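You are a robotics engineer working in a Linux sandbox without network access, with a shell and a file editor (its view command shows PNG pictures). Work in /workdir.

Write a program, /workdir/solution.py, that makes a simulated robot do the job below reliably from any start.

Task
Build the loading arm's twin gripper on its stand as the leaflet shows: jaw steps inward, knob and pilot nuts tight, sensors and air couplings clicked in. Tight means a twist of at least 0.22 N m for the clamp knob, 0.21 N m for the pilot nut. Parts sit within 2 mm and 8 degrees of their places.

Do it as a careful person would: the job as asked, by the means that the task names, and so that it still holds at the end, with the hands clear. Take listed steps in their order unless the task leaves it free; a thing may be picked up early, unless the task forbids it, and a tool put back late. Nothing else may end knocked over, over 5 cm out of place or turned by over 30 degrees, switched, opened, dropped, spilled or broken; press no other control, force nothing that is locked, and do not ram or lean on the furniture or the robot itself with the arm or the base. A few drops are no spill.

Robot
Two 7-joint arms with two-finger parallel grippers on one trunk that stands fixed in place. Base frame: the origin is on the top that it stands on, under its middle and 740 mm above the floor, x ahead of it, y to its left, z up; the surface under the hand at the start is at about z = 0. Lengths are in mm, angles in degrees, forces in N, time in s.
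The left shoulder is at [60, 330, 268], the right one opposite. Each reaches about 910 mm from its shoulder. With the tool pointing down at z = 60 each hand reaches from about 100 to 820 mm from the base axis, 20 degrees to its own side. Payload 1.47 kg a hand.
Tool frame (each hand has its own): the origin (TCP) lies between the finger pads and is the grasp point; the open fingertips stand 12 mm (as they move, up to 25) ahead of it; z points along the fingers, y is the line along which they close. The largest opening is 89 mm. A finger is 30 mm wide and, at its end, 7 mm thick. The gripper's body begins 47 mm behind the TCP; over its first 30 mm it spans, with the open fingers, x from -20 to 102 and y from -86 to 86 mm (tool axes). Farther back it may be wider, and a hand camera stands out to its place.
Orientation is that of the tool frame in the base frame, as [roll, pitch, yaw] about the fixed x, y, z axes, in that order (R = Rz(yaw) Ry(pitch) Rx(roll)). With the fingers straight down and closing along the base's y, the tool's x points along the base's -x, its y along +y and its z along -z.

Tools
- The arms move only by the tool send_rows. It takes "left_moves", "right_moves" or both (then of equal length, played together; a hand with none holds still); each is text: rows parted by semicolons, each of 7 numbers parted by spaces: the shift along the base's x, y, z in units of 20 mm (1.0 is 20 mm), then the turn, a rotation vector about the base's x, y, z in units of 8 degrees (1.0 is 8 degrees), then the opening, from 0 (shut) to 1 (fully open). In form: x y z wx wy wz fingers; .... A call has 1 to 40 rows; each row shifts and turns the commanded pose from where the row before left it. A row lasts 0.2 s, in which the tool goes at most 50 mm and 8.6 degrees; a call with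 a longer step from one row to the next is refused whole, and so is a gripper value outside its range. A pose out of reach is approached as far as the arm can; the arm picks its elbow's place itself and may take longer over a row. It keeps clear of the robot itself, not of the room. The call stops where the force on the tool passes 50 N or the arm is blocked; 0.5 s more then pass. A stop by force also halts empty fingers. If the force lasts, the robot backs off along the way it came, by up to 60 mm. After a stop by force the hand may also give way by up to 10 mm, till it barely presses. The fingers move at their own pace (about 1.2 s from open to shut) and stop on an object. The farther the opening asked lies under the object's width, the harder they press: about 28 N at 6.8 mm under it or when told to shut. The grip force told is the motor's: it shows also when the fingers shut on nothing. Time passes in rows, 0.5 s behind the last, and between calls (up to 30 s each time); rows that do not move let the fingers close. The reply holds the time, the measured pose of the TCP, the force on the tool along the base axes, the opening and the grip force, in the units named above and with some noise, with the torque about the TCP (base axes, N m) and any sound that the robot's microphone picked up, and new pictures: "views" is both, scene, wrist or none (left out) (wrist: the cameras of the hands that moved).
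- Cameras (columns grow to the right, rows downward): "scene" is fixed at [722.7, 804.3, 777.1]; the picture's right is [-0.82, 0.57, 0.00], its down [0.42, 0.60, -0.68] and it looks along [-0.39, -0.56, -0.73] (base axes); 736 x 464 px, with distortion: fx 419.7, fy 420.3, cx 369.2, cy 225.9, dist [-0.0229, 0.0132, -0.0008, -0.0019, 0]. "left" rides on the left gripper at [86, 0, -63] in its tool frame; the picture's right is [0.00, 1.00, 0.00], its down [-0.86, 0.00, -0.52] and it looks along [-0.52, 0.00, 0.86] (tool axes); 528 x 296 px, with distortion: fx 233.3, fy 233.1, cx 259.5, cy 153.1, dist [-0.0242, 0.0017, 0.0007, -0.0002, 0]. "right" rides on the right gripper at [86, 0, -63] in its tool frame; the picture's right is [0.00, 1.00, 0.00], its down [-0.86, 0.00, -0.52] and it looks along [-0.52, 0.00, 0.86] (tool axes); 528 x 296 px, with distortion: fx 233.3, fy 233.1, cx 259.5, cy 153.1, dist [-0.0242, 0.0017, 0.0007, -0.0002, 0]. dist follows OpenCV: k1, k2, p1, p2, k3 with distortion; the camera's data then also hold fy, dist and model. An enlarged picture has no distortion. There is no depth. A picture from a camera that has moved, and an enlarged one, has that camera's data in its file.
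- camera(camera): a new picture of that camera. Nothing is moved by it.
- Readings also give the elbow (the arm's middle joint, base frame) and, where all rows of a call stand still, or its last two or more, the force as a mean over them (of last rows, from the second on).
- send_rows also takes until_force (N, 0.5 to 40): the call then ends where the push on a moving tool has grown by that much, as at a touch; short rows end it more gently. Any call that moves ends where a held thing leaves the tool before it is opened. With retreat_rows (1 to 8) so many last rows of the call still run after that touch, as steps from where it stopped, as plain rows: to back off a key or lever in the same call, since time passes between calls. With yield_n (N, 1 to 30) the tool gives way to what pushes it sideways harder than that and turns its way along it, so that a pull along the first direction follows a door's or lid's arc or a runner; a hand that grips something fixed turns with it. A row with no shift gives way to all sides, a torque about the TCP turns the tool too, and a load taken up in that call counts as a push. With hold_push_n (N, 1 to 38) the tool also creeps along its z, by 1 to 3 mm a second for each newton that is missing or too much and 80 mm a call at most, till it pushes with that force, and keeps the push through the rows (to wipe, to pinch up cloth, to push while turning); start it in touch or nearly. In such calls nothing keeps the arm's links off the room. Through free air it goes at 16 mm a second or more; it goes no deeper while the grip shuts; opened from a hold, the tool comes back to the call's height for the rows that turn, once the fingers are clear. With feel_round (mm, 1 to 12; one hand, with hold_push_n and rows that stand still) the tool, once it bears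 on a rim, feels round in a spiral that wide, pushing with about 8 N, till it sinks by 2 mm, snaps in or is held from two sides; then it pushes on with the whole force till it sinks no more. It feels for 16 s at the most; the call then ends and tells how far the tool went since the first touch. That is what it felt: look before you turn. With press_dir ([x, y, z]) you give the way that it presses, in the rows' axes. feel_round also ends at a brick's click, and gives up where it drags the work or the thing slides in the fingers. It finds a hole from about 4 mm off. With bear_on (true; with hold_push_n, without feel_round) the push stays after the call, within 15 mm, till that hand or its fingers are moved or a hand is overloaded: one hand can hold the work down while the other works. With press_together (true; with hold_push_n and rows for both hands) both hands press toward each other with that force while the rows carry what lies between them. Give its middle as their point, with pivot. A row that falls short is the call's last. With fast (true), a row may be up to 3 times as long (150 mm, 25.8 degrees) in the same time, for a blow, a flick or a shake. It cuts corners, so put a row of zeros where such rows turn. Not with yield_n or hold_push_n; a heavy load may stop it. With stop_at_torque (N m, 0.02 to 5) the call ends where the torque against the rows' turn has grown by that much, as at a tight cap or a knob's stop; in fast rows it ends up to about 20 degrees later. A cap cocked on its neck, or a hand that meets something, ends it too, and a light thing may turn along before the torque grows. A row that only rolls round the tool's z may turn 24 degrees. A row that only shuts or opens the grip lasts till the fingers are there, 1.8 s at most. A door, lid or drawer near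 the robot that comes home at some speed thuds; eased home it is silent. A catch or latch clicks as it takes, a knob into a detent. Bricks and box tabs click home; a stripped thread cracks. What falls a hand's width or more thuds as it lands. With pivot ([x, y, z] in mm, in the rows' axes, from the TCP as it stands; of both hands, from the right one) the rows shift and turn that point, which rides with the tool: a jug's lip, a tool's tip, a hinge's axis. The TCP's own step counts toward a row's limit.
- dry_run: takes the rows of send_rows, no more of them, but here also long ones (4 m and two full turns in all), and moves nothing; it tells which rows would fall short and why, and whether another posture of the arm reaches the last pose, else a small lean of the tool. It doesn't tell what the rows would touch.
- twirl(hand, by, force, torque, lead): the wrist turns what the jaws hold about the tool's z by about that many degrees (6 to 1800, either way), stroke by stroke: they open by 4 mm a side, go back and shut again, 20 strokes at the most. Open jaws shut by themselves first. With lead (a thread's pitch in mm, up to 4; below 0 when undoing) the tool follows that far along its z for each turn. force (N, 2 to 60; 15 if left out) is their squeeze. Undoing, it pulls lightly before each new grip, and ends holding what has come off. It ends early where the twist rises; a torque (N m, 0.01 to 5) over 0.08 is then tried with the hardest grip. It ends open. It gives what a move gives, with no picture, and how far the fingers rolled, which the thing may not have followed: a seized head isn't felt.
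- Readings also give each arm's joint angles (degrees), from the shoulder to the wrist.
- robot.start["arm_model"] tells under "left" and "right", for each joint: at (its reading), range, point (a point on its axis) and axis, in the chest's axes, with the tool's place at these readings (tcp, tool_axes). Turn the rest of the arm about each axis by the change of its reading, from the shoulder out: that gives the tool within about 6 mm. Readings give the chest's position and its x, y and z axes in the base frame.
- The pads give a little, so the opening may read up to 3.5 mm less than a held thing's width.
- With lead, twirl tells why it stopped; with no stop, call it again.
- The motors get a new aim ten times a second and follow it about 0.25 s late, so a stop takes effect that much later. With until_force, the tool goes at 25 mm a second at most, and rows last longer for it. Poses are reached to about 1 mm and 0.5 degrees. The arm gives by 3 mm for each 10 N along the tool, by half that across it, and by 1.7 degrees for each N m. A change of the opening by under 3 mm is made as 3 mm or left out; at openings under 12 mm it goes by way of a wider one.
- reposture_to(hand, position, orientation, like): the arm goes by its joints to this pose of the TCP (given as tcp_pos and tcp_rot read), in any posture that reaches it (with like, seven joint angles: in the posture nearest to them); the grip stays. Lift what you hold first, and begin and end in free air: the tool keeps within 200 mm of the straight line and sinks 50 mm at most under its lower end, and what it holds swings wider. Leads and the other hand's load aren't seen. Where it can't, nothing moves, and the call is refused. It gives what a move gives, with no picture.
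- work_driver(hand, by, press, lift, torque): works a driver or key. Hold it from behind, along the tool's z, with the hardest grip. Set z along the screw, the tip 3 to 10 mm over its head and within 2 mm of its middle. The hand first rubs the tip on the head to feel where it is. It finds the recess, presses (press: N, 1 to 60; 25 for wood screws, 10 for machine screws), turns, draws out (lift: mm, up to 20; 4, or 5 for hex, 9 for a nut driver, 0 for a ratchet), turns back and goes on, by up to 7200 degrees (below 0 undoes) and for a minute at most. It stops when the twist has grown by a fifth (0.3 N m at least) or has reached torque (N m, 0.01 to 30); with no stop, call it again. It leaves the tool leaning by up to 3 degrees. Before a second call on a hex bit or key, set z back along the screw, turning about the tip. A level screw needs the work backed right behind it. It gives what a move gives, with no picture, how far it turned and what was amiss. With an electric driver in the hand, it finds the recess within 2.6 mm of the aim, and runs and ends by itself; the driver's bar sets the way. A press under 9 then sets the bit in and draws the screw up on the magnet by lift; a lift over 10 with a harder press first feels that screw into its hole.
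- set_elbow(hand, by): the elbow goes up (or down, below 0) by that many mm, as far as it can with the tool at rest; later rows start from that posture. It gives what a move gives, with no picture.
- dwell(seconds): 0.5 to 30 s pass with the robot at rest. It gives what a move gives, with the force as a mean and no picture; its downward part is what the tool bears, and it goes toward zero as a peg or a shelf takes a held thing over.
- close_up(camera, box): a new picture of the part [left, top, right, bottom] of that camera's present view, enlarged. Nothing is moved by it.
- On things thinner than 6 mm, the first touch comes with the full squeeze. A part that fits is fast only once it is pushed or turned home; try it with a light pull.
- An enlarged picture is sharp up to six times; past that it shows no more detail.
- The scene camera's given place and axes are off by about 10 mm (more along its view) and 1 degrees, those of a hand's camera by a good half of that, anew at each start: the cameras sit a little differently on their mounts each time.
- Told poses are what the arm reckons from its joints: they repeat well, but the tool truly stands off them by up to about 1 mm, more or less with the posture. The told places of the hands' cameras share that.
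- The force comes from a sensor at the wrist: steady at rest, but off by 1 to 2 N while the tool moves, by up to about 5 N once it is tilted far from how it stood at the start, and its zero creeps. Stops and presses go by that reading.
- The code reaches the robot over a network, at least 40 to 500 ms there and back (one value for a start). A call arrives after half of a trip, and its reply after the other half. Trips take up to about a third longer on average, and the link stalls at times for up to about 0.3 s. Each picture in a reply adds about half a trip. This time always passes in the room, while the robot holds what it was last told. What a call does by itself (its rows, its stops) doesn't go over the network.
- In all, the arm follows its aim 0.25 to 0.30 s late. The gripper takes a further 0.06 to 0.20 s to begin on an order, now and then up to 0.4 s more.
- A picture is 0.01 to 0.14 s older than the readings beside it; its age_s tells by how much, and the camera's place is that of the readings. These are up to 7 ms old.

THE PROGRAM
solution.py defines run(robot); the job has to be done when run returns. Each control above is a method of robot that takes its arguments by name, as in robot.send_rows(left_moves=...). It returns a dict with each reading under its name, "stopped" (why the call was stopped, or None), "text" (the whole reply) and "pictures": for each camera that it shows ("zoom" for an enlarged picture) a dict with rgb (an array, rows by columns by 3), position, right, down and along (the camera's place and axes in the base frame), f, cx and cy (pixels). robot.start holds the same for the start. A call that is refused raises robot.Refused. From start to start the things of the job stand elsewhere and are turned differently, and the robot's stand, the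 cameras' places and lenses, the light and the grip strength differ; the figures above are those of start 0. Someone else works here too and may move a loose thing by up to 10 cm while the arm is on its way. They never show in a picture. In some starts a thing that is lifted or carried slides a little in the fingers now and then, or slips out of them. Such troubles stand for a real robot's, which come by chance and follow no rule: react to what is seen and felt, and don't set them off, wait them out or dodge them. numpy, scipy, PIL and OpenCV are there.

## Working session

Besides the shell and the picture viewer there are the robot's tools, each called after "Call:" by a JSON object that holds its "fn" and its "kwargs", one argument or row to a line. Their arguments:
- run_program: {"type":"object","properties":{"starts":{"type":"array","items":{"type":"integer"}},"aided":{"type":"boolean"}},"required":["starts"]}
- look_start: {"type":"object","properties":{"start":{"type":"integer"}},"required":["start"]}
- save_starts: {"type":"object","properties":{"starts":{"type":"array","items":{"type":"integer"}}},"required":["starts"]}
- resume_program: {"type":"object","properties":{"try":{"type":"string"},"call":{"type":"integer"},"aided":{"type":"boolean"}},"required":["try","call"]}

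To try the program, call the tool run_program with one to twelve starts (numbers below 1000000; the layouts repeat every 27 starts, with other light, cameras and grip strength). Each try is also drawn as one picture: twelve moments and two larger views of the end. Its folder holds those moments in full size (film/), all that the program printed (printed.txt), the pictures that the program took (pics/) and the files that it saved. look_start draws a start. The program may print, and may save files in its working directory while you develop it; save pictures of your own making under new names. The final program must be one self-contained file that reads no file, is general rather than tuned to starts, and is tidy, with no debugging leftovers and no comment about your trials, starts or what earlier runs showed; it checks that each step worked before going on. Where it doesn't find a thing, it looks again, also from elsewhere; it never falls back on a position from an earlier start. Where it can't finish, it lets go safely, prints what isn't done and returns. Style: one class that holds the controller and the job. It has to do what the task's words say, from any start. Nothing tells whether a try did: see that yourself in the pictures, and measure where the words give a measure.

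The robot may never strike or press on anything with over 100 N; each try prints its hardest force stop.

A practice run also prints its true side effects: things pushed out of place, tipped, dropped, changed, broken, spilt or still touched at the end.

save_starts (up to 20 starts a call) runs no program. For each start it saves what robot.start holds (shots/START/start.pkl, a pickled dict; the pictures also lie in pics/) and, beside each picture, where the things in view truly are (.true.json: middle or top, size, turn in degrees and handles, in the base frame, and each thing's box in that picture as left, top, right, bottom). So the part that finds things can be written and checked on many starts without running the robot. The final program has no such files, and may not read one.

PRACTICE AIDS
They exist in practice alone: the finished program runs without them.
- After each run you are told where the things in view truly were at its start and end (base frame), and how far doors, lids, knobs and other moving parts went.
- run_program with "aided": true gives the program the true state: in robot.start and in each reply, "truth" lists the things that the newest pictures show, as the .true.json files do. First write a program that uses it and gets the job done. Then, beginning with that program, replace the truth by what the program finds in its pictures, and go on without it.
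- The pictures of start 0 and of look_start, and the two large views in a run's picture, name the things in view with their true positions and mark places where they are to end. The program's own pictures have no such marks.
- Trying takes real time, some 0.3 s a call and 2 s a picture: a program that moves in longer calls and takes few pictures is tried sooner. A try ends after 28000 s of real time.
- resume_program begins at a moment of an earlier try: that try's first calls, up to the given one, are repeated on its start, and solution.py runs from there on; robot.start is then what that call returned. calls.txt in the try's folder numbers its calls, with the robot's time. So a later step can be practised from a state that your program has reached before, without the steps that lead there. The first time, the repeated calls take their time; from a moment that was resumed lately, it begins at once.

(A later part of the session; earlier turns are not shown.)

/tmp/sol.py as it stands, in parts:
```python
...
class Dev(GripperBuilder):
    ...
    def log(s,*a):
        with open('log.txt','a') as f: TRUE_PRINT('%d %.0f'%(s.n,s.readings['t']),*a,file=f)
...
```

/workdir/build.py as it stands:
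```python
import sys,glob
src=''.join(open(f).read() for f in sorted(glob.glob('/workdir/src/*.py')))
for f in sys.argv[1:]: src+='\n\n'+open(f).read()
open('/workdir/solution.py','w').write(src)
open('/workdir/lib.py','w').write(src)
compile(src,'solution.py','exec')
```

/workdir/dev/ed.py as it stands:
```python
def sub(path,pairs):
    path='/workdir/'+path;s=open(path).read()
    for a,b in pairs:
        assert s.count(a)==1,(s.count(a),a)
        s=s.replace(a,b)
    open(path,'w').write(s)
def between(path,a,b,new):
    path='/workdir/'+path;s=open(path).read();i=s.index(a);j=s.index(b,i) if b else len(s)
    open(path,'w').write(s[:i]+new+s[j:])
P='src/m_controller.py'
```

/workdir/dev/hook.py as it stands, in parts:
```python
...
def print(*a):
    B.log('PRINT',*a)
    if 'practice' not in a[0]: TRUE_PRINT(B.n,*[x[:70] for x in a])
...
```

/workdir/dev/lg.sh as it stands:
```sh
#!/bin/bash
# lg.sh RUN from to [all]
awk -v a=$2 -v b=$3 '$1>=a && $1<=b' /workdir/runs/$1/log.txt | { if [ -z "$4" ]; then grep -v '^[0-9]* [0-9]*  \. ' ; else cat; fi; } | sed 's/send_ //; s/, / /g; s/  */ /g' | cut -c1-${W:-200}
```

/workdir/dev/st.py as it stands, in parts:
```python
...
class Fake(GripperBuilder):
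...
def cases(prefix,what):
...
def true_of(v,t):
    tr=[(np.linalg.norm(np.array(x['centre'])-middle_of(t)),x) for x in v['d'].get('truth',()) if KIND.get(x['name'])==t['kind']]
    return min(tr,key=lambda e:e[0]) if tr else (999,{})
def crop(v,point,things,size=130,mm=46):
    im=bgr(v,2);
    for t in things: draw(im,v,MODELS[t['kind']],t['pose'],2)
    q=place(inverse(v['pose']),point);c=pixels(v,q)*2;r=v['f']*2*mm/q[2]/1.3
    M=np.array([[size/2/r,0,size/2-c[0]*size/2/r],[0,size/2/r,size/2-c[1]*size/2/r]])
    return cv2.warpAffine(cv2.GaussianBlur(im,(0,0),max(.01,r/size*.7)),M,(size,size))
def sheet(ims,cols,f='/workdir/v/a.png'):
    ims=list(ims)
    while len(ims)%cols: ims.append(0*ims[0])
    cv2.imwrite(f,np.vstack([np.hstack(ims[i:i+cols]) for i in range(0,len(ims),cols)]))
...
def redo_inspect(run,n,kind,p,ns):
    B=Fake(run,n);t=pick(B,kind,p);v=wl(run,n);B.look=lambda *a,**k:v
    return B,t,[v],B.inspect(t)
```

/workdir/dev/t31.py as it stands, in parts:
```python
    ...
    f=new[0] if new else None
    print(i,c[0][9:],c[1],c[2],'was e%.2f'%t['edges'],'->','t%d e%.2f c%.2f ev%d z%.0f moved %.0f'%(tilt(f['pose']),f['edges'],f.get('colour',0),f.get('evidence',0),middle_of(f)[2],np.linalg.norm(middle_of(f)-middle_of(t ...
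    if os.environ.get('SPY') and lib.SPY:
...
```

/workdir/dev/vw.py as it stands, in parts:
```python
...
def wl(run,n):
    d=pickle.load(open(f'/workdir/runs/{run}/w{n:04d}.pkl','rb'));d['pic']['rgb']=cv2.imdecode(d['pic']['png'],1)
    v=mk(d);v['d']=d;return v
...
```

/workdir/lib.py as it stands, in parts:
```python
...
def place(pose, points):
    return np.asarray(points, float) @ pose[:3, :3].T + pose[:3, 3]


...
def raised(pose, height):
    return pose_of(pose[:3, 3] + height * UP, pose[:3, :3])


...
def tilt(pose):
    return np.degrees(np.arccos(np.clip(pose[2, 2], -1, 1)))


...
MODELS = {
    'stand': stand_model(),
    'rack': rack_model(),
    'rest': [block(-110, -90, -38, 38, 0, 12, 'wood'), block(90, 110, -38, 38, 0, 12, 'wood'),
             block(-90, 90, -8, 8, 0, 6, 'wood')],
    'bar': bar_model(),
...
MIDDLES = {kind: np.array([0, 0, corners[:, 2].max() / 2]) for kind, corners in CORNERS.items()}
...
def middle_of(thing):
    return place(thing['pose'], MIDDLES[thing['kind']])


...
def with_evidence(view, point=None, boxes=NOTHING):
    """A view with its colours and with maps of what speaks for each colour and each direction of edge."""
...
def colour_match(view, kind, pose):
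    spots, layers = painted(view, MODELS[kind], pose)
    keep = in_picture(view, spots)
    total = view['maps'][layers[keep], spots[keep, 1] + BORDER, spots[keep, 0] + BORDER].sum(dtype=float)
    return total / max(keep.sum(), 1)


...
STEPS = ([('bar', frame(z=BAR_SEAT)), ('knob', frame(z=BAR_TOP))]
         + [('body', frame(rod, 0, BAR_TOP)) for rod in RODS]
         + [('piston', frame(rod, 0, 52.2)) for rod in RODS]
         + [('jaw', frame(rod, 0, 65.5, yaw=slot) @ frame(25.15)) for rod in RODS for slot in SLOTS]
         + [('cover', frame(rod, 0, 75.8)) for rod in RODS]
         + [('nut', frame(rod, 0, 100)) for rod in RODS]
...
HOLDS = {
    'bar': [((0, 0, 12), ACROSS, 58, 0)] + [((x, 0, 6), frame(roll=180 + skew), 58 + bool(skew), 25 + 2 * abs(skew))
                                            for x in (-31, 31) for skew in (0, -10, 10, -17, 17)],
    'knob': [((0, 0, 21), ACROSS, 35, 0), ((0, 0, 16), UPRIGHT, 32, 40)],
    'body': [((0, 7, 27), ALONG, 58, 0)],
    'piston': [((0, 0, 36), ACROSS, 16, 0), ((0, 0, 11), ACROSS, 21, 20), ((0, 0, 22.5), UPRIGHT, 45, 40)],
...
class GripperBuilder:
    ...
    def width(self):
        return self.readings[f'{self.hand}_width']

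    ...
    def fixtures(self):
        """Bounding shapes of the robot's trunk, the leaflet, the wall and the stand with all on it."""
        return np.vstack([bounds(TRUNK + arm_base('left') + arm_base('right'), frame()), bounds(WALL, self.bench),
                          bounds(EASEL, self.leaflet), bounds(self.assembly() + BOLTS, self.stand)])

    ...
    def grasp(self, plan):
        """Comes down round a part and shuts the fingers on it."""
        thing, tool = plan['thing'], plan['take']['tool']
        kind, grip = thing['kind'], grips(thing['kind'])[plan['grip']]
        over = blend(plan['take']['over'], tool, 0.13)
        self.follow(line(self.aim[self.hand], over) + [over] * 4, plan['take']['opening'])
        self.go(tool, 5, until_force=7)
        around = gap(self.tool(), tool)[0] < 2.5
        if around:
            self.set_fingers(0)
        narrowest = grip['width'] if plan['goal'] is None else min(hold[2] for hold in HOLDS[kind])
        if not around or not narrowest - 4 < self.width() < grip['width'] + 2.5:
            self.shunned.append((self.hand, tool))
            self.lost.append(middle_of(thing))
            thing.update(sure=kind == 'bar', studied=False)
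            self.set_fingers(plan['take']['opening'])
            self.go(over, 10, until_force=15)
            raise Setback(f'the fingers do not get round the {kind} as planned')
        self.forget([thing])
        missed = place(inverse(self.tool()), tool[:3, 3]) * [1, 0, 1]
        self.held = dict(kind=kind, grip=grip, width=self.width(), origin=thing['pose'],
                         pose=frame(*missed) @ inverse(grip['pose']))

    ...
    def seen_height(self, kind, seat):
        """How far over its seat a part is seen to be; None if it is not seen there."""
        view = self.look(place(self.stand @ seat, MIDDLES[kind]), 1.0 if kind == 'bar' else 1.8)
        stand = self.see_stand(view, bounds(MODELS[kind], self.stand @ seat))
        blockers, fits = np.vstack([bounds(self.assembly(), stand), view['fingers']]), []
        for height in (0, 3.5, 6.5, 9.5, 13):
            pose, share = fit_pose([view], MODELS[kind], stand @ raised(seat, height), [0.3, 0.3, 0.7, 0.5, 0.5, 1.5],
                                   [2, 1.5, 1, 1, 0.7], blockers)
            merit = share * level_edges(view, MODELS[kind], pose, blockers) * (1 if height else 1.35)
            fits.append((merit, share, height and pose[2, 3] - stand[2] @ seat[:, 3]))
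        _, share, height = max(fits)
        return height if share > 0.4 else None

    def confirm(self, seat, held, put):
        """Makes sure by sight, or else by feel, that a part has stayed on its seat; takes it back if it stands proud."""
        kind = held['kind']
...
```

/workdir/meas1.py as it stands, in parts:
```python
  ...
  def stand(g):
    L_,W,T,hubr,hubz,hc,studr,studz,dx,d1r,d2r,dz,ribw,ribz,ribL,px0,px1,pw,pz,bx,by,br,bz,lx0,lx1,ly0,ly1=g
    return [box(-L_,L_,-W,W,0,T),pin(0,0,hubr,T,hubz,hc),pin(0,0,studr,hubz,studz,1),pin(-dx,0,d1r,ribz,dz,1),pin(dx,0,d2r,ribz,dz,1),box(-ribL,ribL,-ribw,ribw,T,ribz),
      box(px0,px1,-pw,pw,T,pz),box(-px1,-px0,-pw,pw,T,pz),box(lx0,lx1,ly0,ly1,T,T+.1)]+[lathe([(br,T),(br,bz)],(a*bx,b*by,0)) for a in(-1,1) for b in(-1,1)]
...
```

```bash
cd /workdir && for x in "7 540 553" "14 339 352" "14 580 592"; do set -- $x; echo "== $x"; W=190 dev/lg.sh 019_start$1 $2 $3 all; done
```

```text
== 7 540 553
540 1313 . 1 [ 451.5 -304.1 122.4] F [-0.8 0.4 0.0] w 25.6 J3 32 J7 134 
540 1313 LOSE ('jaw' 'was dropped for practice') [ 85. 34. 122.]
540 1313 PRINT Setback: the jaw was dropped for practice.
541 1314 . 1 [ 451.5 -304.1 122.4] F [-0.7 0.5 0.0] w 33.7 J3 32 J7 134 
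542 1316 . 4 [ 451.1 -304.4 165.3] F [-0.9 0.5 -0.2] w 33.7 J3 31 J7 132 
542 1316 STEP 9 jaw real 2943 cpu 224
544 1320 . 13 [ 451.5 -304.2 155.8] F [-0.8 0.5 0.0] w 21.6 J3 20 J7 37 
545 1324 . 12 [ 450.9 -305. 148.4] F [-0.7 0.5 0.0] w 21.6 J3 12 J7 -43 
546 1324 STAND [ 0.12 -1.33 0.5 ] 0.28
546 1324 CHECK jaw 12.487100914261589
546 1324 GRASP right jaw direct cost 62 lean 0 open 22 w12 [ 451. -304.5 118.9]
547 1326 . 5 [ 450.7 -304.2 135.9] F [-0.6 0.5 0.2] w 21.6 J3 13 J7 -43 
548 1328 . 4 {'until_force': 7} [ 451. -304. 119.3] F [-0.9 0.4 0.0] w 21.6 J3 13 J7 -42 
549 1330 . 1 [ 450.8 -304. 119.3] F [-0.8 0.1 0.3] w 0.0 J3 13 J7 -42 ['stopped in row 1 (right hand): the held thing left the tool; the commanded pose is now the measured one']
550 1331 . 1 [ 450.7 -304. 119.2] F [-0.9 0.4 -0.2] w 22.0 J3 13 J7 -42 
551 1333 . 2 {'until_force': 15} [ 451.2 -304.1 136. ] F [-1.0 0.5 -0.3] w 22.0 J3 12 J7 -43 
551 1333 PRINT Setback: the fingers do not get round the jaw as planned.
552 1334 . 1 [ 451.1 -304.1 135.7] F [-1.1 0.4 -0.3] w 30.1 J3 12 J7 -43 
553 1336 . 4 [ 451.1 -305. 165.1] F [-1.1 0.4 -0.2] w 30.1 J3 12 J7 -44 
553 1336 STEP 9 jaw real 2984 cpu 225
== 14 339 352
339 794 . 2 [ 340.4 -162.4 143.5] F [-0.2 -0.6 0.0] w 20.1 J3 2 J7 -73 
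340 794 . 1 [ 340.4 -162.6 143.3] F [-0.2 -0.5 -0.1] w 20.1 J3 2 J7 -72 
340 794 LOSE ('jaw' 'was dropped for practice') [-94. 57. 143.]
340 794 PRINT Setback: the jaw was dropped for practice.
341 795 . 1 [ 340.4 -162.6 143.3] F [-0.3 -0.6 -0.1] w 28.1 J3 2 J7 -72 
342 797 . 3 [ 340.3 -162.6 164.5] F [-0.2 -0.5 0.1] w 28.1 J3 1 J7 -72 
342 797 STEP 6 jaw real 2048 cpu 227
344 799 . 9 [ 329.9 -185.6 148.4] F [0.1 -0.4 0.1] w 22.1 J3 10 J7 -21 
345 799 STAND [ 0.37 -0.98 0.39] 0.0
345 799 CHECK jaw 6.771722481445295
345 799 GRASP right jaw direct cost 15 lean 0 open 22 w12 [ 330.1 -185.4 113.4]
346 801 . 5 [ 329.8 -185.5 135.4] F [0.1 -0.5 0.3] w 22.1 J3 10 J7 -21 
347 803 . 5 {'until_force': 7} [ 330. -185.3 113.4] F [0.0 -0.5 0.3] w 22.1 J3 10 J7 -21 
348 804 . 1 [ 330. -185.3 113.4] F [-0.1 -0.5 0.2] w 0.0 J3 10 J7 -21 
349 806 . 1 [ 330. -185.3 113.3] F [-0.1 -0.5 0.2] w 22.1 J3 10 J7 -21 
350 807 . 3 {'until_force': 15} [ 330.6 -185.2 136.2] F [0.1 -0.4 0.0] w 22.1 J3 10 J7 -21 
350 807 PRINT Setback: the fingers do not get round the jaw as planned.
351 808 . 1 [ 330.4 -185.1 134.8] F [0.0 -0.4 0.1] w 30.0 J3 10 J7 -21 
352 810 . 4 [ 330.8 -185.2 165.2] F [-0.1 -0.5 0.0] w 30.0 J3 9 J7 -21 
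352 810 STEP 6 jaw real 2079 cpu 228
== 14 580 592
580 1192 . 4 [ 395.6 -321. 164.8] F [0.4 -1.0 -0.2] w 33.7 J3 0 J7 16 
580 1192 STEP 10 jaw real 3061 cpu 303
582 1196 . 13 [ 390.5 -320. 156. ] F [0.4 -0.6 -0.2] w 21.4 J3 -15 J7 -71 
583 1199 . 13 [ 385.6 -317.7 147.9] F [0.2 -0.5 -0.1] w 21.4 J3 -29 J7 -150 
584 1200 . set_e 1 {'by': 250} [ 385.5 -317.6 148. ] F [0.1 -0.7 -0.3] w 21.4 J3 -18 J7 -155 ['right OOR: row 1']
585 1200 STAND [ 0.96 -0.05 0.58] 0.03
585 1200 CHECK jaw 6.198237937364311
585 1200 GRASP right jaw direct cost 50 lean 0 open 22 w12 [ 386.3 -318.1 112.3]
586 1203 . 5 [ 386. -317.8 134.9] F [0.4 -0.8 -0.4] w 21.4 J3 -18 J7 -155 
587 1204 . 5 {'until_force': 7} [ 386.3 -318.7 111.7] F [0.3 -0.7 -0.1] w 21.4 J3 -20 J7 -157 
588 1205 . 1 [ 386.4 -318.7 111.7] F [0.2 -0.6 -0.1] w 0.0 J3 -20 J7 -157 
589 1207 . 1 [ 386.3 -318.7 112.6] F [0.3 -0.6 -0.2] w 22.1 J3 -20 J7 -157 
590 1208 . 3 {'until_force': 15} [ 386.5 -318.7 134.9] F [0.3 -0.5 -0.2] w 22.1 J3 -18 J7 -155 
590 1208 PRINT Setback: the fingers do not get round the jaw as planned.
591 1209 . 1 [ 386.5 -318.8 134.8] F [0.3 -0.5 -0.3] w 30.0 J3 -18 J7 -155 
592 1210 . 4 [ 386.3 -318.5 164.9] F [0.1 -0.9 -0.4] w 30.0 J3 -18 J7 -155 
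592 1210 STEP 10 jaw real 3091 cpu 304
```

```bash
cd /workdir && for r in runs/019_* runs/018_* runs/015_*; do echo -n "$(basename $r): "; grep -o 'J3 -\?[0-9]*' $r/log.txt | awk '{a=$2<0?-$2:$2; if(a>m)m=a; if(a>45)n++; t++} END{print m, n+0, t}'; done | paste - - - -; grep -n 'J3 -\?\([5-9][0-9]\|1[0-9][0-9]\)' runs/019_start4/log.txt | awk '{print $1}' | cut -d: -f2 | tr '\n' ' ' | cut -c1-600; cat /tmp/s1.txt | tail -n +10
```

```text
019_start0: 77 7 303	019_start10: 103 29 491	019_start11: 76 5 377	019_start13: 71 17 319
019_start14: 75 6 494	019_start2: 67 17 320	019_start3: 72 29 435	019_start4: 173 220 390
019_start6: 58 11 499	019_start7: 67 10 490	019_start8: 63 20 432	018_start1: 42 0 144
018_start5: 53 2 209	018_start9: 56 2 85	015_start1: 65 9 390	015_start2: 64 19 620
015_start27: 109 18 512	015_start30: 76 27 394	015_start31: 154 35 570	015_start32: 123 27 345
015_start34: 67 15 348	015_start36: 73 24 416	015_start37: 62 4 527	015_start38: 66 1 21
015_start46: 118 23 308	015_start8: 63 1 40		
61 200 286 287 290 291 294 295 298 299 303 304 305 306 307 308 312 313 314 315 319 320 323 324 325 326 329 330 331 332 333 334 337 338 339 340 343 344 348 349 350 351 355 356 360 361 364 365 366 367 370 371 372 373 376 377 378 379 382 383 387 388 392 393 397 398 401 402 403 404 407 408 409 410 411 412 415 416 417 418 420 421 423 424 428 429 433 434 438 439 442 443 444 445 448 449 450 451 452 453 456 457 460 461 465 466 470 471 475 476 479 480 481 482 485 486 489 490 493 494 498 499 503 504 508 509 512 513 514 515 518 519 522 523 524 525 528 529 533 534 535 536 540 541 545 546 549 550 551 552 5
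9 4 205 body was e0.65 -> t0 e0.59 c0.69 ev3098 z18 moved 1 T 2 t0 38s
```

```bash
cd /workdir && W=130 dev/lg.sh 019_start4 280 345 all | grep -v 'INSP\|SEARCH\|STUDY' | cut -c1-110 | head -50;  W=130 dev/lg.sh 019_start4 585 720 all | grep -o '^[0-9]*\|J3 -\?[0-9]*' | paste -s | cut -c1-900 | sed 's/\t/ /g'; grep -c . runs/015_start31/log.txt; grep 'J3 -\?1[0-9][0-9]' runs/015_start31/log.txt runs/015_start32/log.txt runs/015_start46/log.txt | cut -c1-150 | head -30
```

```text
280 747 body[-229 -33 18] y-178 t0 e0.59 c0.53 <T 3 t0>; body[ -51 -118 18] y179 t0 e0.61 c0.75? <T 2 t0>
282 759 . 6 [333.4 338.2 117.6] F [-0.1 0.0 0.0] w 88.8 J3 -39 J7 -101 
283 760 . set_e 1 {'by': 250} [333.5 338. 117.8] F [0.0 0.1 0.0] w 88.8 J3 -27 J7 -108 ['left OOR: row 1']
286 763 . 9 [324.8 405.2 72.4] F [-0.2 0.1 -0.1] w 88.8 J3 -106 J7 -145 
287 764 . set_e 1 {'by': 250} [324.5 405.3 72.1] F [-0.1 0.0 -0.3] w 88.8 J3 -114 J7 -149 ['left OOR: row 1']
290 768 . 14 [323.1 316. 122.1] F [0.1 0.2 -0.2] w 88.8 J3 -109 J7 -69 
291 769 . set_e 1 {'by': 250} [322.9 316.2 121.2] F [0.0 0.1 -0.1] w 88.8 J3 -147 J7 -32 ['left OOR: row 1']
292 769 CHOOSE cpu 42
294 801 . 4 [315. 322.6 101.8] F [0.1 0.0 0.0] w 88.8 J3 -149 J7 -61 
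295 802 . set_e 1 {'by': 250} [314.9 322.5 101.7] F [0.0 -0.2 0.1] w 88.8 J3 -154 J7 -58 ['left OOR: row 1']
298 810 . 13 [338.1 311.1 245.9] F [0.0 -0.1 -0.1] w 88.8 J3 -153 J7 -153 
299 811 . set_e 1 {'by': 250} [337.9 311. 245.7] F [-0.1 -0.1 -0.3] w 88.8 J3 -161 J7 -148 ['left OOR: row 1']
303 815 . 13 [346.6 342.8 233.9] F [0.1 -0.3 0.0] w 88.8 J3 -139 J7 -76 
304 816 . set_e 1 {'by': 250} [346.4 342.9 234. ] F [0.1 -0.1 -0.1] w 88.8 J3 -164 J7 -58 ['left OOR: row 1']
305 819 . 13 [350.6 376.7 222.1] F [0.0 -0.2 0.0] w 88.8 J3 -141 J7 14 
306 821 . set_e 1 {'by': 250} [350.6 376.9 221.9] F [0.1 -0.1 0.0] w 88.8 J3 -159 J7 26 ['left OOR: row 1']
307 824 . 13 [352.6 408.3 209.4] F [-0.1 -0.3 0.1] w 88.8 J3 -141 J7 96 
308 825 . set_e 1 {'by': 250} [351.6 407.8 209.6] F [-0.1 0.0 0.0] w 88.8 J3 -159 J7 109 ['left OOR: row 1']
312 828 . 10 [407.5 413.6 249.1] F [0.0 0.0 0.1] w 88.8 J3 -152 J7 37 
313 830 . set_e 1 {'by': 250} [407.4 413.7 248.8] F [0.0 -0.1 0.0] w 88.8 J3 -160 J7 43 ['left OOR: row 1']
314 832 . 9 [450.4 416.5 280.1] F [0.1 -0.1 0.1] w 88.8 J3 -153 J7 -15 
315 833 . set_e 1 {'by': 250} [450.2 416.4 279.9] F [0.1 0.0 0.1] w 88.8 J3 -161 J7 -10 ['left OOR: row 1']
317 833 body[-229 -33 18] y-178 t0 e0.59 c0.53 <T 3 t0>; body[ -50 -117 18] y179 t0 e0.63 c0.44? <T 3 t0>
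319 842 . 8 [298.6 306.6 117.8] F [0.0 -0.2 0.1] w 88.8 J3 -140 J7 6 
320 843 . set_e 1 {'by': 250} [299.2 306.2 118.6] F [0.0 0.0 0.0] w 88.8 J3 -160 J7 20 ['left OOR: row 1']
323 846 . 11 [308.9 309.6 119. ] F [0.0 -0.1 0.0] w 88.8 J3 -137 J7 -65 
324 848 . set_e 1 {'by': 250} [308.8 309.5 118.9] F [0.0 -0.2 0.0] w 88.8 J3 -153 J7 -53 ['left OOR: row 1']
325 851 . 11 [318.2 314.2 122. ] F [0.0 -0.1 0.1] w 88.8 J3 -135 J7 -129 
326 852 . set_e 1 {'by': 250} [318.2 314.1 121.7] F [0.1 -0.1 0.2] w 88.8 J3 -151 J7 -115 ['left OOR: row 1']
329 856 . 13 [318.1 315.5 120.9] F [0.0 -0.2 -0.1] w 88.8 J3 -129 J7 -53 
330 857 . set_e 1 {'by': 250} [317.6 315.3 121. ] F [0.0 -0.2 0.0] w 88.8 J3 -154 J7 -33 ['left OOR: row 1']
331 860 . 13 [318.2 316.9 121.5] F [0.0 0.0 0.0] w 88.8 J3 -130 J7 30 
332 862 . set_e 1 {'by': 250} [318.2 317. 121.7] F [0.0 -0.2 0.1] w 88.8 J3 -167 J7 57 ['left OOR: row 1']
333 865 . 12 [317.6 318.5 121.1] F [0.1 -0.2 -0.1] w 88.8 J3 -138 J7 106 
334 866 . set_e 1 {'by': 250} [317.4 318.3 120.9] F [0.0 -0.2 0.0] w 88.8 J3 -173 J7 129 ['left OOR: row 1']
335 866 CHOOSE cpu 37
337 899 . 10 [323.1 318.2 110.6] F [0.1 -0.3 0.0] w 88.8 J3 -151 J7 51 
338 900 . set_e 1 {'by': 250} [322.9 318.2 110.5] F [-0.2 -0.2 -0.2] w 88.8 J3 -156 J7 54 ['left OOR: row 1']
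339 903 . 9 [326.5 318.2 101.1] F [0.0 -0.2 -0.3] w 88.8 J3 -140 J7 -5 
340 904 . set_e 1 {'by': 250} [326.2 318.4 100.9] F [0.2 -0.1 -0.2] w 88.8 J3 -160 J7 6 ['left OOR: row 1']
343 910 . 16 [359.4 312.3 259.9] F [0.1 -0.2 -0.1] w 88.8 J3 -150 J7 -115 
344 911 . set_e 1 {'by': 250} [359.3 312.3 259.5] F [0.1 -0.5 -0.1] w 88.8 J3 -169 J7 -98 ['left OOR: row 1']
585 J3 -127 585 587 J3 -125 588 J3 -125 592 J3 -119 593 J3 -128 597 J3 -136 598 J3 -136 599 J3 -134 600 J3 -134 602 602 604 J3 -131 605 J3 -131 608 J3 -141 609 J3 -141 612 J3 -120 613 J3 -120 614 614 616 J3 -120 617 J3 -120 618 620 J3 -133 621 J3 -164 625 J3 -142 626 J3 -142 630 J3 -143 631 J3 -143 632 J3 -140 633 J3 -140 635 635 637 J3 -141 638 J3 -141 641 J3 -133 642 J3 -139 645 J3 -107 646 J3 -139 647 J3 -134 648 J3 -141 649 649 651 J3 -141 652 J3 -141 653 653 654 J3 -141 655 J3 -143 656 J3 -143 657 J3 -137 659 J3 -126 660 J3 -134 661 661 662 J3 -130 662 663 J3 -129 664 J3 -108 665 J3 -108 666 J3 -127 667 667 667 669 J3 -54 670 J3 -26 671 671 672 J3 -26 673 J3 -23 674 J3 -23 675 J3 -25 677 J3 -27 677 678 J3 -27 679 J3 -27 679 679 680 J3 -27 681 J3 -27 681 683 J3 -25 684 J3 -25 685 685 685 687 J3 -20 688 J3 -17 692 J3 -8 696 J3 -3 698 698 700 J3 -17 703 J3 -21 704 J3 -25 705 J3 -25 708
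830
runs/015_start31/log.txt:823 2221  . set_e 1 {'by': 250} [492.6 -26.9 343.1] F [-0.7, 0.0, -0.3] w 88.8 J3 -130 J7 -114 ['right OOR: row 1']
runs/015_start31/log.txt:834 2232  . set_e 1 {'by': 250} [481.  125.  260.6] F [-1.2, 0.3, -0.1] w 88.8 J3 -118 J7 19 ['right OOR: row 1']
runs/015_start31/log.txt:943 2465  . set_e 1 {'by': 250} [503.  554.5 209.4] F [0.6, -0.7, -1.1] w 88.4 J3 -132 J7 -92 ['left OOR: row 1']
runs/015_start31/log.txt:947 2469  . send_ 9  [717.7 401.1 192.1] F [0.4, -1.1, -1.2] w 88.4 J3 -131 J7 -112 
runs/015_start31/log.txt:948 2470  . set_e 1 {'by': 250} [717.4 400.5 193.1] F [0.1, -1.2, -0.8] w 88.4 J3 -154 J7 -120 ['left OOR: row 1']
runs/015_start31/log.txt:952 2476  . send_ 21  [212.   17.4 203.2] F [-0.4, -1.1, -0.8] w 88.4 J3 -120 J7 -104 
runs/015_start31/log.txt:953 2477  . set_e 1 {'by': 250} [212.4  17.2 202.8] F [0.2, -0.8, -1.3] w 88.4 J3 -123 J7 -98 ['left OOR: row 1']
runs/015_start32/log.txt:70 142  . set_e 1 {'by': 250} [459.6 163.5 101.5] F [-0.1, -0.1, 0.3] w 88.7 J3 -106 J7 -98 ['left OOR: row 1']
runs/015_start32/log.txt:72 144  . send_ 5  [460.3 163.5  92.4] F [-0.2, 0.0, 0.0] w 67.9 J3 -110 J7 -95 
runs/015_start32/log.txt:73 147  . send_ 11 {'until_force': 7} [460.  164.   38.5] F [-0.2, 0.1, 0.1] w 67.9 J3 -123 J7 -86 
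runs/015_start32/log.txt:74 149  . send_ 1  [460.  163.7  38.7] F [-0.5, -0.3, 0.9] w 58.0 J3 -123 J7 -86 
runs/015_start32/log.txt:75 153  . send_ 9  [460.4 163.7 107.1] F [-0.1, -0.2, -5.7] w 58.0 J3 -106 J7 -98 
runs/015_start46/log.txt:506 1813  . set_e 1 {'by': 250} [292.8  87.6  92.4] F [0.1, 0.0, 1.1] w 88.8 J3 -108 J7 -137 ['left OOR: row 1']
runs/015_start46/log.txt:508 1818  . send_ 5  [298.8 100.   95.1] F [2.8, -0.8, 5.4] w 45.1 J3 -112 J7 -132 ['stopped in row 5 (left hand): the force 
runs/015_start46/log.txt:509 1821  . send_ 14 {'until_force': 7} [291.4  88.2  40.4] F [-0.9, -0.6, 3.1] w 33.1 J3 -118 J7 -132 ['stopped in row 13 (l
runs/015_start46/log.txt:510 1822  . send_ 1  [291.4  88.4  40.4] F [-0.3, 0.0, 1.1] w 41.3 J3 -118 J7 -132 
```

```bash
cd /workdir && cat > dev/t35.py <<'E'
# regain checks
from st import *
import lib
ims=[]
for run in sorted(glob.glob('runs/01[89]*')):
    name=run[5:];L=[l.split() for l in open(run+'/log.txt') if l[0].isdigit()];L=[w for w in L if len(w)>2 and w[2] in('CHECK','STEP','REGAIN','PRINT','GRASP','SEARCH')]
    for i,w in enumerate(L):
        if w[2]=='CHECK' and L[i-1][2]=='STEP':
            n=int(w[0]);B=Fake(name,n);v=wl(name,n);B.look=lambda *a,**k:v;kind=w[3];B.kind=kind
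            done=[s for k,s in B.built if k==kind];seat=[s for k,s in STEPS if k==kind][len(done)]
            rec=[];f0=lib.fit_pose
            def spy(*a,**k):
                r=f0(*a,**k)
                if a[1] is MODELS[kind]: rec.append(r)
                return r
            lib.fit_pose=spy;h=B.seen_height(kind,seat);lib.fit_pose=f0
            ev=with_evidence(v,(B.stand@seat)[:3,3],B.fixtures())
            best=max(rec,key=lambda r:r[1])
            print(len(ims),name[9:],n,kind,w[4][:4],h and round(h,1),'shares',np.round([r[1] for r in rec],2),'col %.2f'%colour_match(ev,kind,best[0]),'|',' '.join(L[i+2][2:9]))
            im=crop(v,place(B.stand@seat,MIDDLES[kind]),[dict(kind=kind,pose=best[0])],170,45);cv2.putText(im,str(len(ims)),(2,14),0,.5,(0,0,255),2);ims.append(im)
sheet(ims,8)
E
./py dev/t35.py
```

```text
Traceback (most recent call last):
  File "/workdir/dev/t35.py", line 19, in <module>
    print(len(ims),name[9:],n,kind,w[4][:4],h and round(h,1),'shares',np.round([r[1] for r in rec],2),'col %.2f'%colour_match(ev,kind,best[0]),'|',' '.join(L[i+2][2:9]))
                                                                                                                                                            ~^^^^^
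IndexError: list index out of range
```

View /workdir/v/a.png

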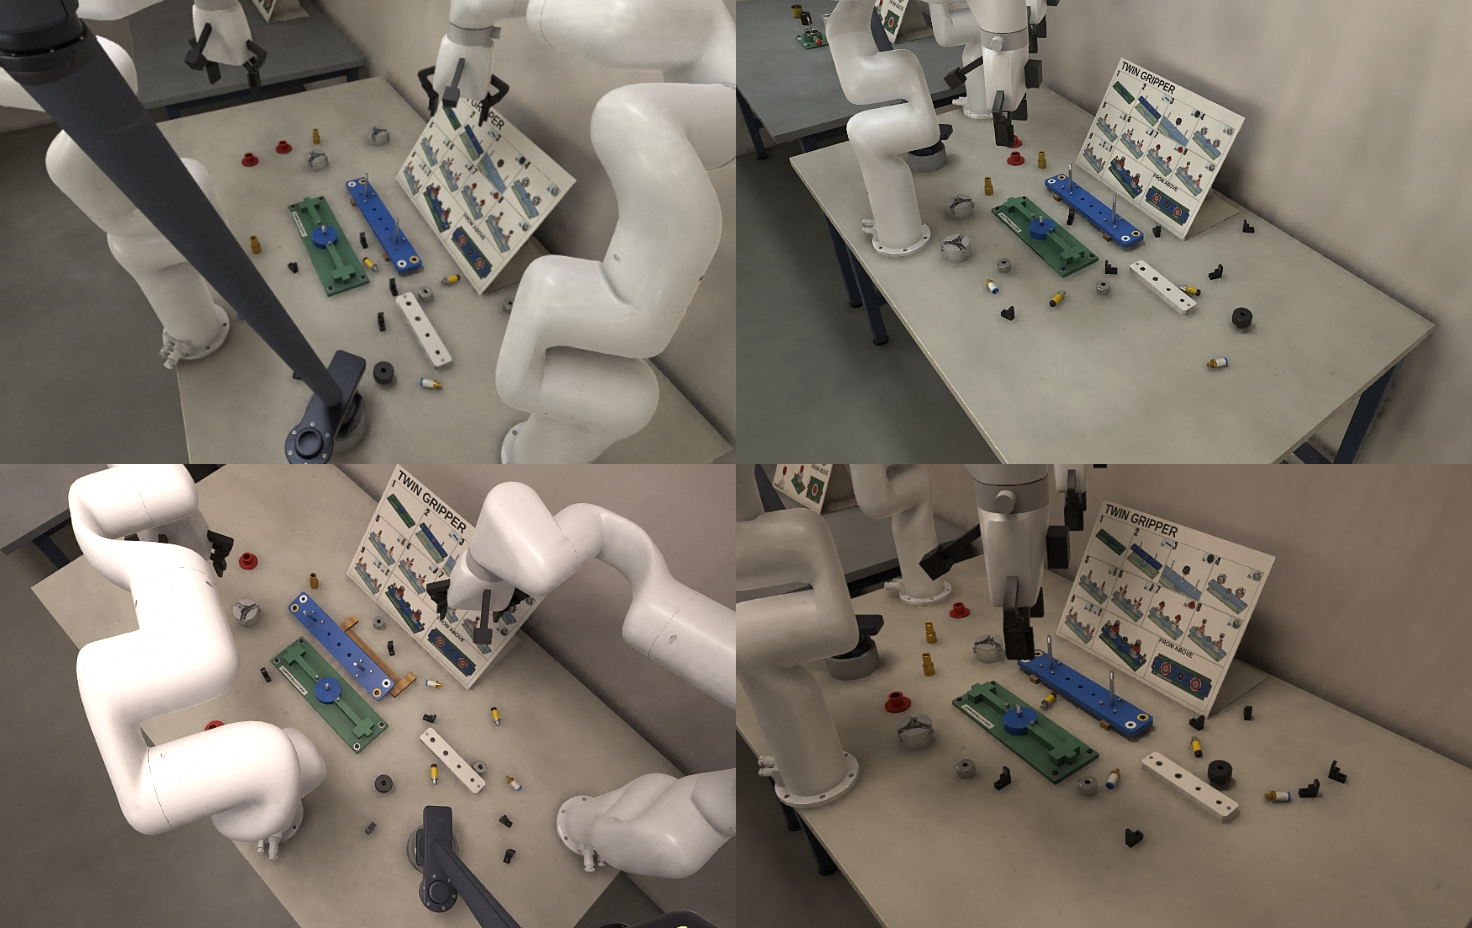

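```bash
cd /workdir && sed -i "s/' '.join(L\[i+2\]\[2:9\])/' '.join((L+[[]]*3)[i+2][2:9])/" dev/t35.py && rm v/a.png && ./py dev/t35.py; cat /tmp/s1.txt | tail -n +11
```

```text
0 9 173 knob 8.57 8.6 shares [0.21 0.23 0.44 0.44 0.18] col 0.94 | 
1 10 764 cover 2.80 2.8 shares [0.49 0.6  0.31 0.24 0.21] col 0.83 | REGAIN True
2 11 404 sensor 0 0 shares [0.61 0.62 0.39 0.33 0.27] col 0.79 | REGAIN True
3 13 395 nut 7.16 8.4 shares [0.26 0.32 0.6  0.6  0.28] col 0.66 | REGAIN True
4 14 345 jaw 6.77 6.8 shares [0.4  0.37 0.46 0.41 0.32] col -0.55 | PRINT Setback: the fingers do not get
5 14 585 jaw 6.19 6.2 shares [0.4  0.41 0.48 0.38 0.38] col -0.17 | PRINT Setback: the fingers do not get
6 14 646 jaw None None shares [0.17 0.17 0.15 0.16 0.18] col -0.43 | SEARCH right 113 from 646 cpu 26
7 2 166 body 0 0 shares [0.57 0.53 0.31 0.34 0.34] col 0.85 | REGAIN True
8 3 330 cover 0 0 shares [0.45 0.47 0.3  0.27 0.2 ] col 0.82 | REGAIN True
9 3 342 cover 0 0 shares [0.72 0.65 0.36 0.33 0.21] col 0.85 | REGAIN True
10 4 112 knob 8.91 8.9 shares [0.19 0.21 0.45 0.49 0.24] col 0.93 | REGAIN True
11 4 685 cover None None shares [0.13 0.13 0.13 0.12 0.11] col -0.39 | SEARCH left 113 from 685 cpu 4
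12 6 304 piston 0 0 shares [0.73 0.65 0.55 0.49 0.44] col 0.44 | REGAIN True
13 6 332 jaw None None shares [0.34 0.31 0.28 0.25 0.26] col 0.19 | SEARCH left 112 from 332 cpu 3
14 6 676 jaw None None shares [0.13 0.17 0.19 0.19 0.2 ] col -0.22 | SEARCH left 112 from 676 cpu 3
15 7 240 piston 0 0 shares [0.67 0.48 0.46 0.4  0.37] col 0.39 | REGAIN True
16 7 253 piston 0 0 shares [0.74 0.55 0.52 0.47 0.42] col 0.35 | REGAIN True
17 7 282 piston 0 0 shares [0.65 0.5  0.49 0.43 0.36] col 0.40 | REGAIN True
18 7 309 jaw None None shares [0.18 0.14 0.11 0.12 0.2 ] col -0.64 | SEARCH right 112 from 309 cpu 3
19 7 372 jaw 3.43 3.4 shares [0.43 0.55 0.48 0.46 0.4 ] col 0.93 | REGAIN True
20 7 385 jaw 0 0 shares [0.58 0.52 0.52 0.47 0.45] col 0.50 | REGAIN True
21 7 546 jaw 12.4 12.5 shares [0.49 0.56 0.44 0.46 0.55] col 0.94 | PRINT Setback: the fingers do not get
22 8 193 coupling None None shares [0.09 0.09 0.11 0.11 0.08] col 0.31 | SEARCH left 112 from 193 cpu 4
23 8 531 cover 0 0 shares [0.47 0.3  0.25 0.19 0.17] col 0.85 | REGAIN True
10 4 237 body was e0.66 -> t0 e0.64 c0.49 ev2680 z18 moved 1 T 2 t0 37s
```

View /workdir/v/a.png

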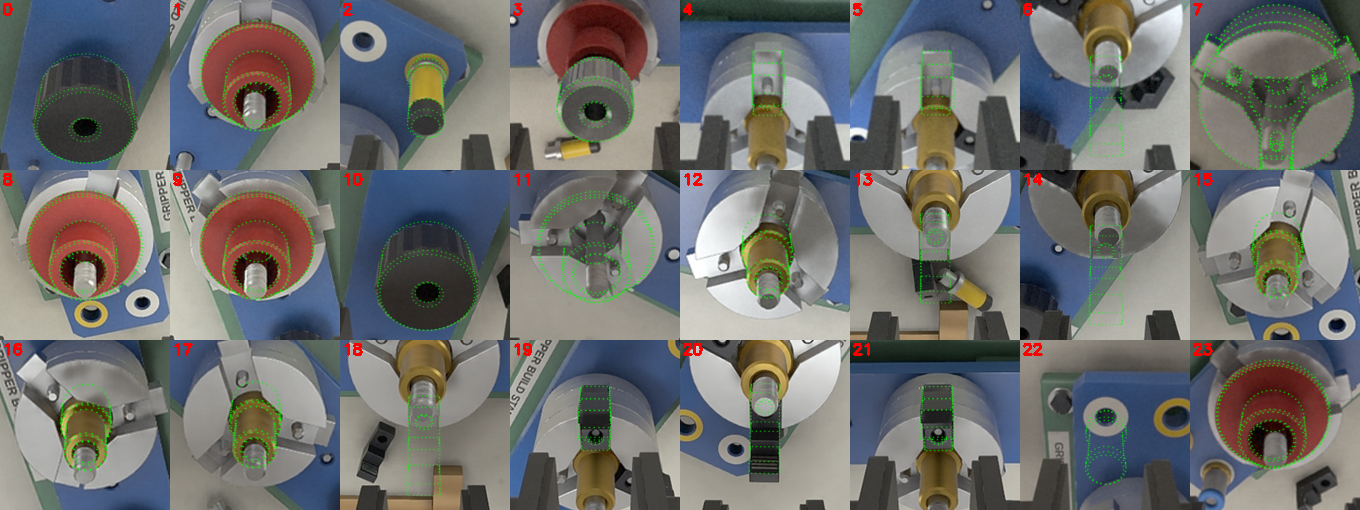

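```bash
cd /workdir && cat > /tmp/e.py <<'E'
from ed import *
sub(P,[("""            fits.append((merit, share, height and pose[2, 3] - stand[2] @ seat[:, 3]))
        _, share, height = max(fits)
        return height if share > 0.4 else None
""","""            fits.append((merit, share, height and pose[2, 3] - stand[2] @ seat[:, 3]))
        _, share, height = max(fits)
        pose = stand @ raised(seat, height)
        colour = colour_match(with_evidence(view, pose[:3, 3], self.fixtures()), kind, pose)
        return height if share > 0.4 and colour > 0.1 else None
"""),
("""        narrowest = grip['width'] if plan['goal'] is None else min(hold[2] for hold in HOLDS[kind])
        if not around or not narrowest - 4 < self.width() < grip['width'] + 2.5:
""","""        widths = [grip['width']] if plan['goal'] is None else [hold[2] for hold in HOLDS[kind]]
        if not around or not min(widths) - 4 < self.width() < min(max(widths) + 2.5, plan['take']['opening'] - 2):
"""),
("thing.update(sure=kind == 'bar', studied=False)","thing.update(sure=kind == 'bar', studied=False, edges=0, range=np.inf)")])
E
./py /tmp/e.py; ./py build.py; cat > dev/t36.py <<'E'
from st import *
import lib,sys
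kinds=sys.argv[2].split(',');a,b=map(int,sys.argv[3].split('/'));ims=[]
for i,c in enumerate([c for p in sys.argv[1].split(',') for c in cases(p,'INSPECT') if c[2] in kinds or 'None' in c[5]][a::b]):
    t0=time.time();B,t,views,f=redo_inspect(*c[:5]);d,tr=true_of(views[0],f or t)
    print(i,c[0][9:],c[1],c[2],'WASNONE' if 'None' in c[5] else '','->','t%d e%.2f c%.2f moved %.0f'%(tilt(f['pose']),f['edges'],f.get('colour',0),np.linalg.norm(middle_of(f)-middle_of(t))) if f else 'NONE','T %.0f t%s'%(d,tr.get('tilt')) if d<160 else '','%.0fs'%(time.time()-t0),flush=True)
    if not f or 'None' in c[5]:
        im=crop(views[0],middle_of(t),[f or t],150,70);cv2.putText(im,str(i),(2,14),0,.5,(0,0,255),2);ims.append(im)
sheet(ims,9,os.environ.get('OUT','/workdir/v/a.png'))
E
timeout 570 ./py dev/t36.py 019 body,nut 0/1 > /tmp/i1.txt 2>&1; cat /tmp/i1.txt | paste - - | column -t -s$'\t'; tail -n +12 /tmp/s1.txt
```

```text
11 4 264 body was e0.59 -> t0 e0.61 c0.66 ev3046 z18 moved 0 T 2 t0 38s
12 4 292 body was e0.61 -> t0 e0.59 c0.73 ev3292 z18 moved 0 T 2 t0 37s
13 4 335 body was e0.63 -> t0 e0.59 c0.40 ev2109 z18 moved 1 T 2 t0 36s
14 4 374 body was e0.59 -> t0 e0.60 c0.53 ev2590 z18 moved 0 T 2 t0 35sbash: column: command not found
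```

```bash
cd /workdir && pkill -f t31.py; cat /tmp/i1.txt | paste - - 
```

```text
0 0 142 body  -> t0 e0.45 c0.72 moved 1 T 3 t0 3s	1 0 158 body  -> t0 e0.36 c0.72 moved 2 T 2 t0 2s
2 0 191 nut  -> t0 e0.65 c0.64 moved 2  2s	3 0 226 nut  -> t0 e0.63 c0.65 moved 1  1s
4 2 153 body  -> t0 e0.45 c0.71 moved 1 T 3 t0 1s	5 2 177 body  -> t0 e0.55 c0.83 moved 0 T 2 t0 2s
6 2 194 body  -> t0 e0.54 c0.82 moved 1 T 2 t0 1s	7 2 229 body  -> t0 e0.52 c0.76 moved 1 T 2 t0 1s
8 2 294 nut  -> t2 e0.58 c0.69 moved 0 T 62 t0 1s	9 2 334 nut  -> t0 e0.53 c0.75 moved 0 T 95 t0 1s
10 2 355 nut  -> t0 e0.51 c0.80 moved 1 T 2 t0 0s	11 2 386 nut  -> t3 e0.48 c0.78 moved 0 T 2 t0 0s
12 2 428 nut  -> t0 e0.56 c0.79 moved 0 T 1 t0 0s	13 3 150 body WASNONE -> t0 e0.56 c0.23 moved 2 T 2 t0 3s
14 3 179 body  -> t0 e0.56 c0.46 moved 1 T 2 t0 1s	15 3 194 body  -> t0 e0.60 c0.66 moved 1 T 2 t0 1s
16 3 229 body  -> t0 e0.58 c0.69 moved 1 T 2 t0 1s	17 3 246 body  -> t0 e0.58 c0.26 moved 0 T 2 t0 3s
18 3 283 body  -> t0 e0.57 c0.26 moved 1 T 2 t0 3s	19 3 296 body  -> t0 e0.59 c0.76 moved 0 T 2 t0 1s
20 3 354 nut  -> t0 e0.67 c0.61 moved 1 T 0 t0 1s	21 3 499 nut WASNONE -> t3 e0.50 c0.17 moved 0  1s
22 3 843 nut  -> t0 e0.62 c0.83 moved 1  1s	23 4 127 body WASNONE -> t0 e0.54 c0.10 moved 2 T 2 t0 2s
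24 4 156 body WASNONE -> t0 e0.54 c0.09 moved 1 T 2 t0 2s	25 4 182 body WASNONE -> t0 e0.52 c0.09 moved 0 T 3 t0 2s
26 4 211 body WASNONE -> t0 e0.54 c0.11 moved 1 T 3 t0 2s	27 4 240 body WASNONE -> t0 e0.53 c0.12 moved 0 T 2 t0 3s
28 4 268 body WASNONE -> t0 e0.51 c0.19 moved 0 T 3 t0 4s	29 4 296 body WASNONE -> t0 e0.51 c0.21 moved 1 T 2 t0 7s
30 4 341 body WASNONE -> t0 e0.53 c0.09 moved 1 T 2 t0 2s	31 4 380 body WASNONE -> t0 e0.52 c0.09 moved 1 T 2 t0 2s
32 4 419 body WASNONE -> t0 e0.53 c0.09 moved 1 T 2 t0 2s	33 4 458 body WASNONE -> t0 e0.52 c0.10 moved 1 T 2 t0 2s
34 4 491 body WASNONE -> t0 e0.53 c0.25 moved 1 T 1 t0 5s	35 4 526 body WASNONE -> t0 e0.53 c0.12 moved 1 T 2 t0 2s
36 4 561 body  -> t0 e0.53 c0.27 moved 0 T 2 t0 5s	37 4 579 body  -> t0 e0.55 c0.47 moved 1 T 2 t0 2s
38 4 618 body WASNONE -> NONE T 61 t0 1s	39 4 653 body  -> t0 e0.57 c0.58 moved 1 T 3 t0 5s
40 6 129 body  -> t0 e0.50 c0.65 moved 1 T 2 t0 2s	41 6 148 body  -> t0 e0.47 c0.62 moved 2 T 3 t0 3s
42 7 111 knob WASNONE -> NONE T 83 t62 2s	43 7 172 body  -> t0 e0.57 c0.80 moved 1 T 3 t0 3s
44 7 191 body  -> t0 e0.60 c0.88 moved 4 T 2 t0 5s	45 7 207 body  -> t0 e0.58 c0.63 moved 0 T 1 t0 1s
46 8 142 body  -> t0 e0.50 c0.76 moved 1 T 4 t0 1s	47 8 159 body  -> t0 e0.47 c0.83 moved 1 T 2 t0 1s
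48 8 383 sensor WASNONE -> NONE  0s	49 8 647 nut  -> t0 e0.56 c0.81 moved 2 T 1 t0 1s
50 8 706 nut  -> t0 e0.68 c0.73 moved 0  1s	51 8 722 nut  -> t0 e0.59 c0.72 moved 1  0s
52 10 672 body  -> t0 e0.64 c0.66 moved 1 T 3 t0 1s	53 10 688 body  -> t0 e0.60 c0.52 moved 1 T 4 t0 1s
54 10 724 body  -> t0 e0.56 c0.34 moved 1 T 3 t0 1s	55 10 727 body  -> t0 e0.66 c0.79 moved 0 T 3 t0 1s
56 10 731 body  -> t0 e0.56 c0.37 moved 0 T 3 t0 1s	57 10 868 nut  -> t0 e0.63 c0.68 moved 0 T 0 t0 1s
58 11 127 body  -> t0 e0.50 c0.77 moved 1 T 2 t0 1s	59 11 145 body  -> t0 e0.51 c0.79 moved 1 T 2 t0 2s
60 11 162 body  -> t0 e0.57 c0.82 moved 1 T 2 t0 1s	61 11 233 nut  -> t0 e0.51 c0.83 moved 1 T 0 t0 1s
62 11 416 cover WASNONE -> NONE T 73 t0 0s	63 11 608 nut  -> t0 e0.62 c0.73 moved 2  1s
64 13 140 body  -> t0 e0.48 c0.77 moved 4 T 2 t0 2s	65 13 156 body  -> t0 e0.39 c0.86 moved 1 T 2 t0 5s
66 13 188 body  -> t0 e0.56 c0.86 moved 0 T 2 t0 5s	67 13 239 nut  -> t0 e0.60 c0.79 moved 1 T 153 t0 1s
68 13 302 nut  -> t0 e0.61 c0.80 moved 1 T 1 t0 2s	69 13 380 nut  -> t0 e0.62 c0.78 moved 0  1s
70 14 131 body  -> t0 e0.51 c0.57 moved 1 T 4 t0 1s	71 14 145 body  -> t0 e0.45 c0.68 moved 1 T 4 t0 1s
72 14 162 body  -> t0 e0.46 c0.76 moved 0 T 3 t0 4s	73 14 176 body  -> t0 e0.48 c0.78 moved 1 T 3 t0 1s
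74 14 213 body  -> t0 e0.52 c0.84 moved 0 T 3 t0 1s	
```

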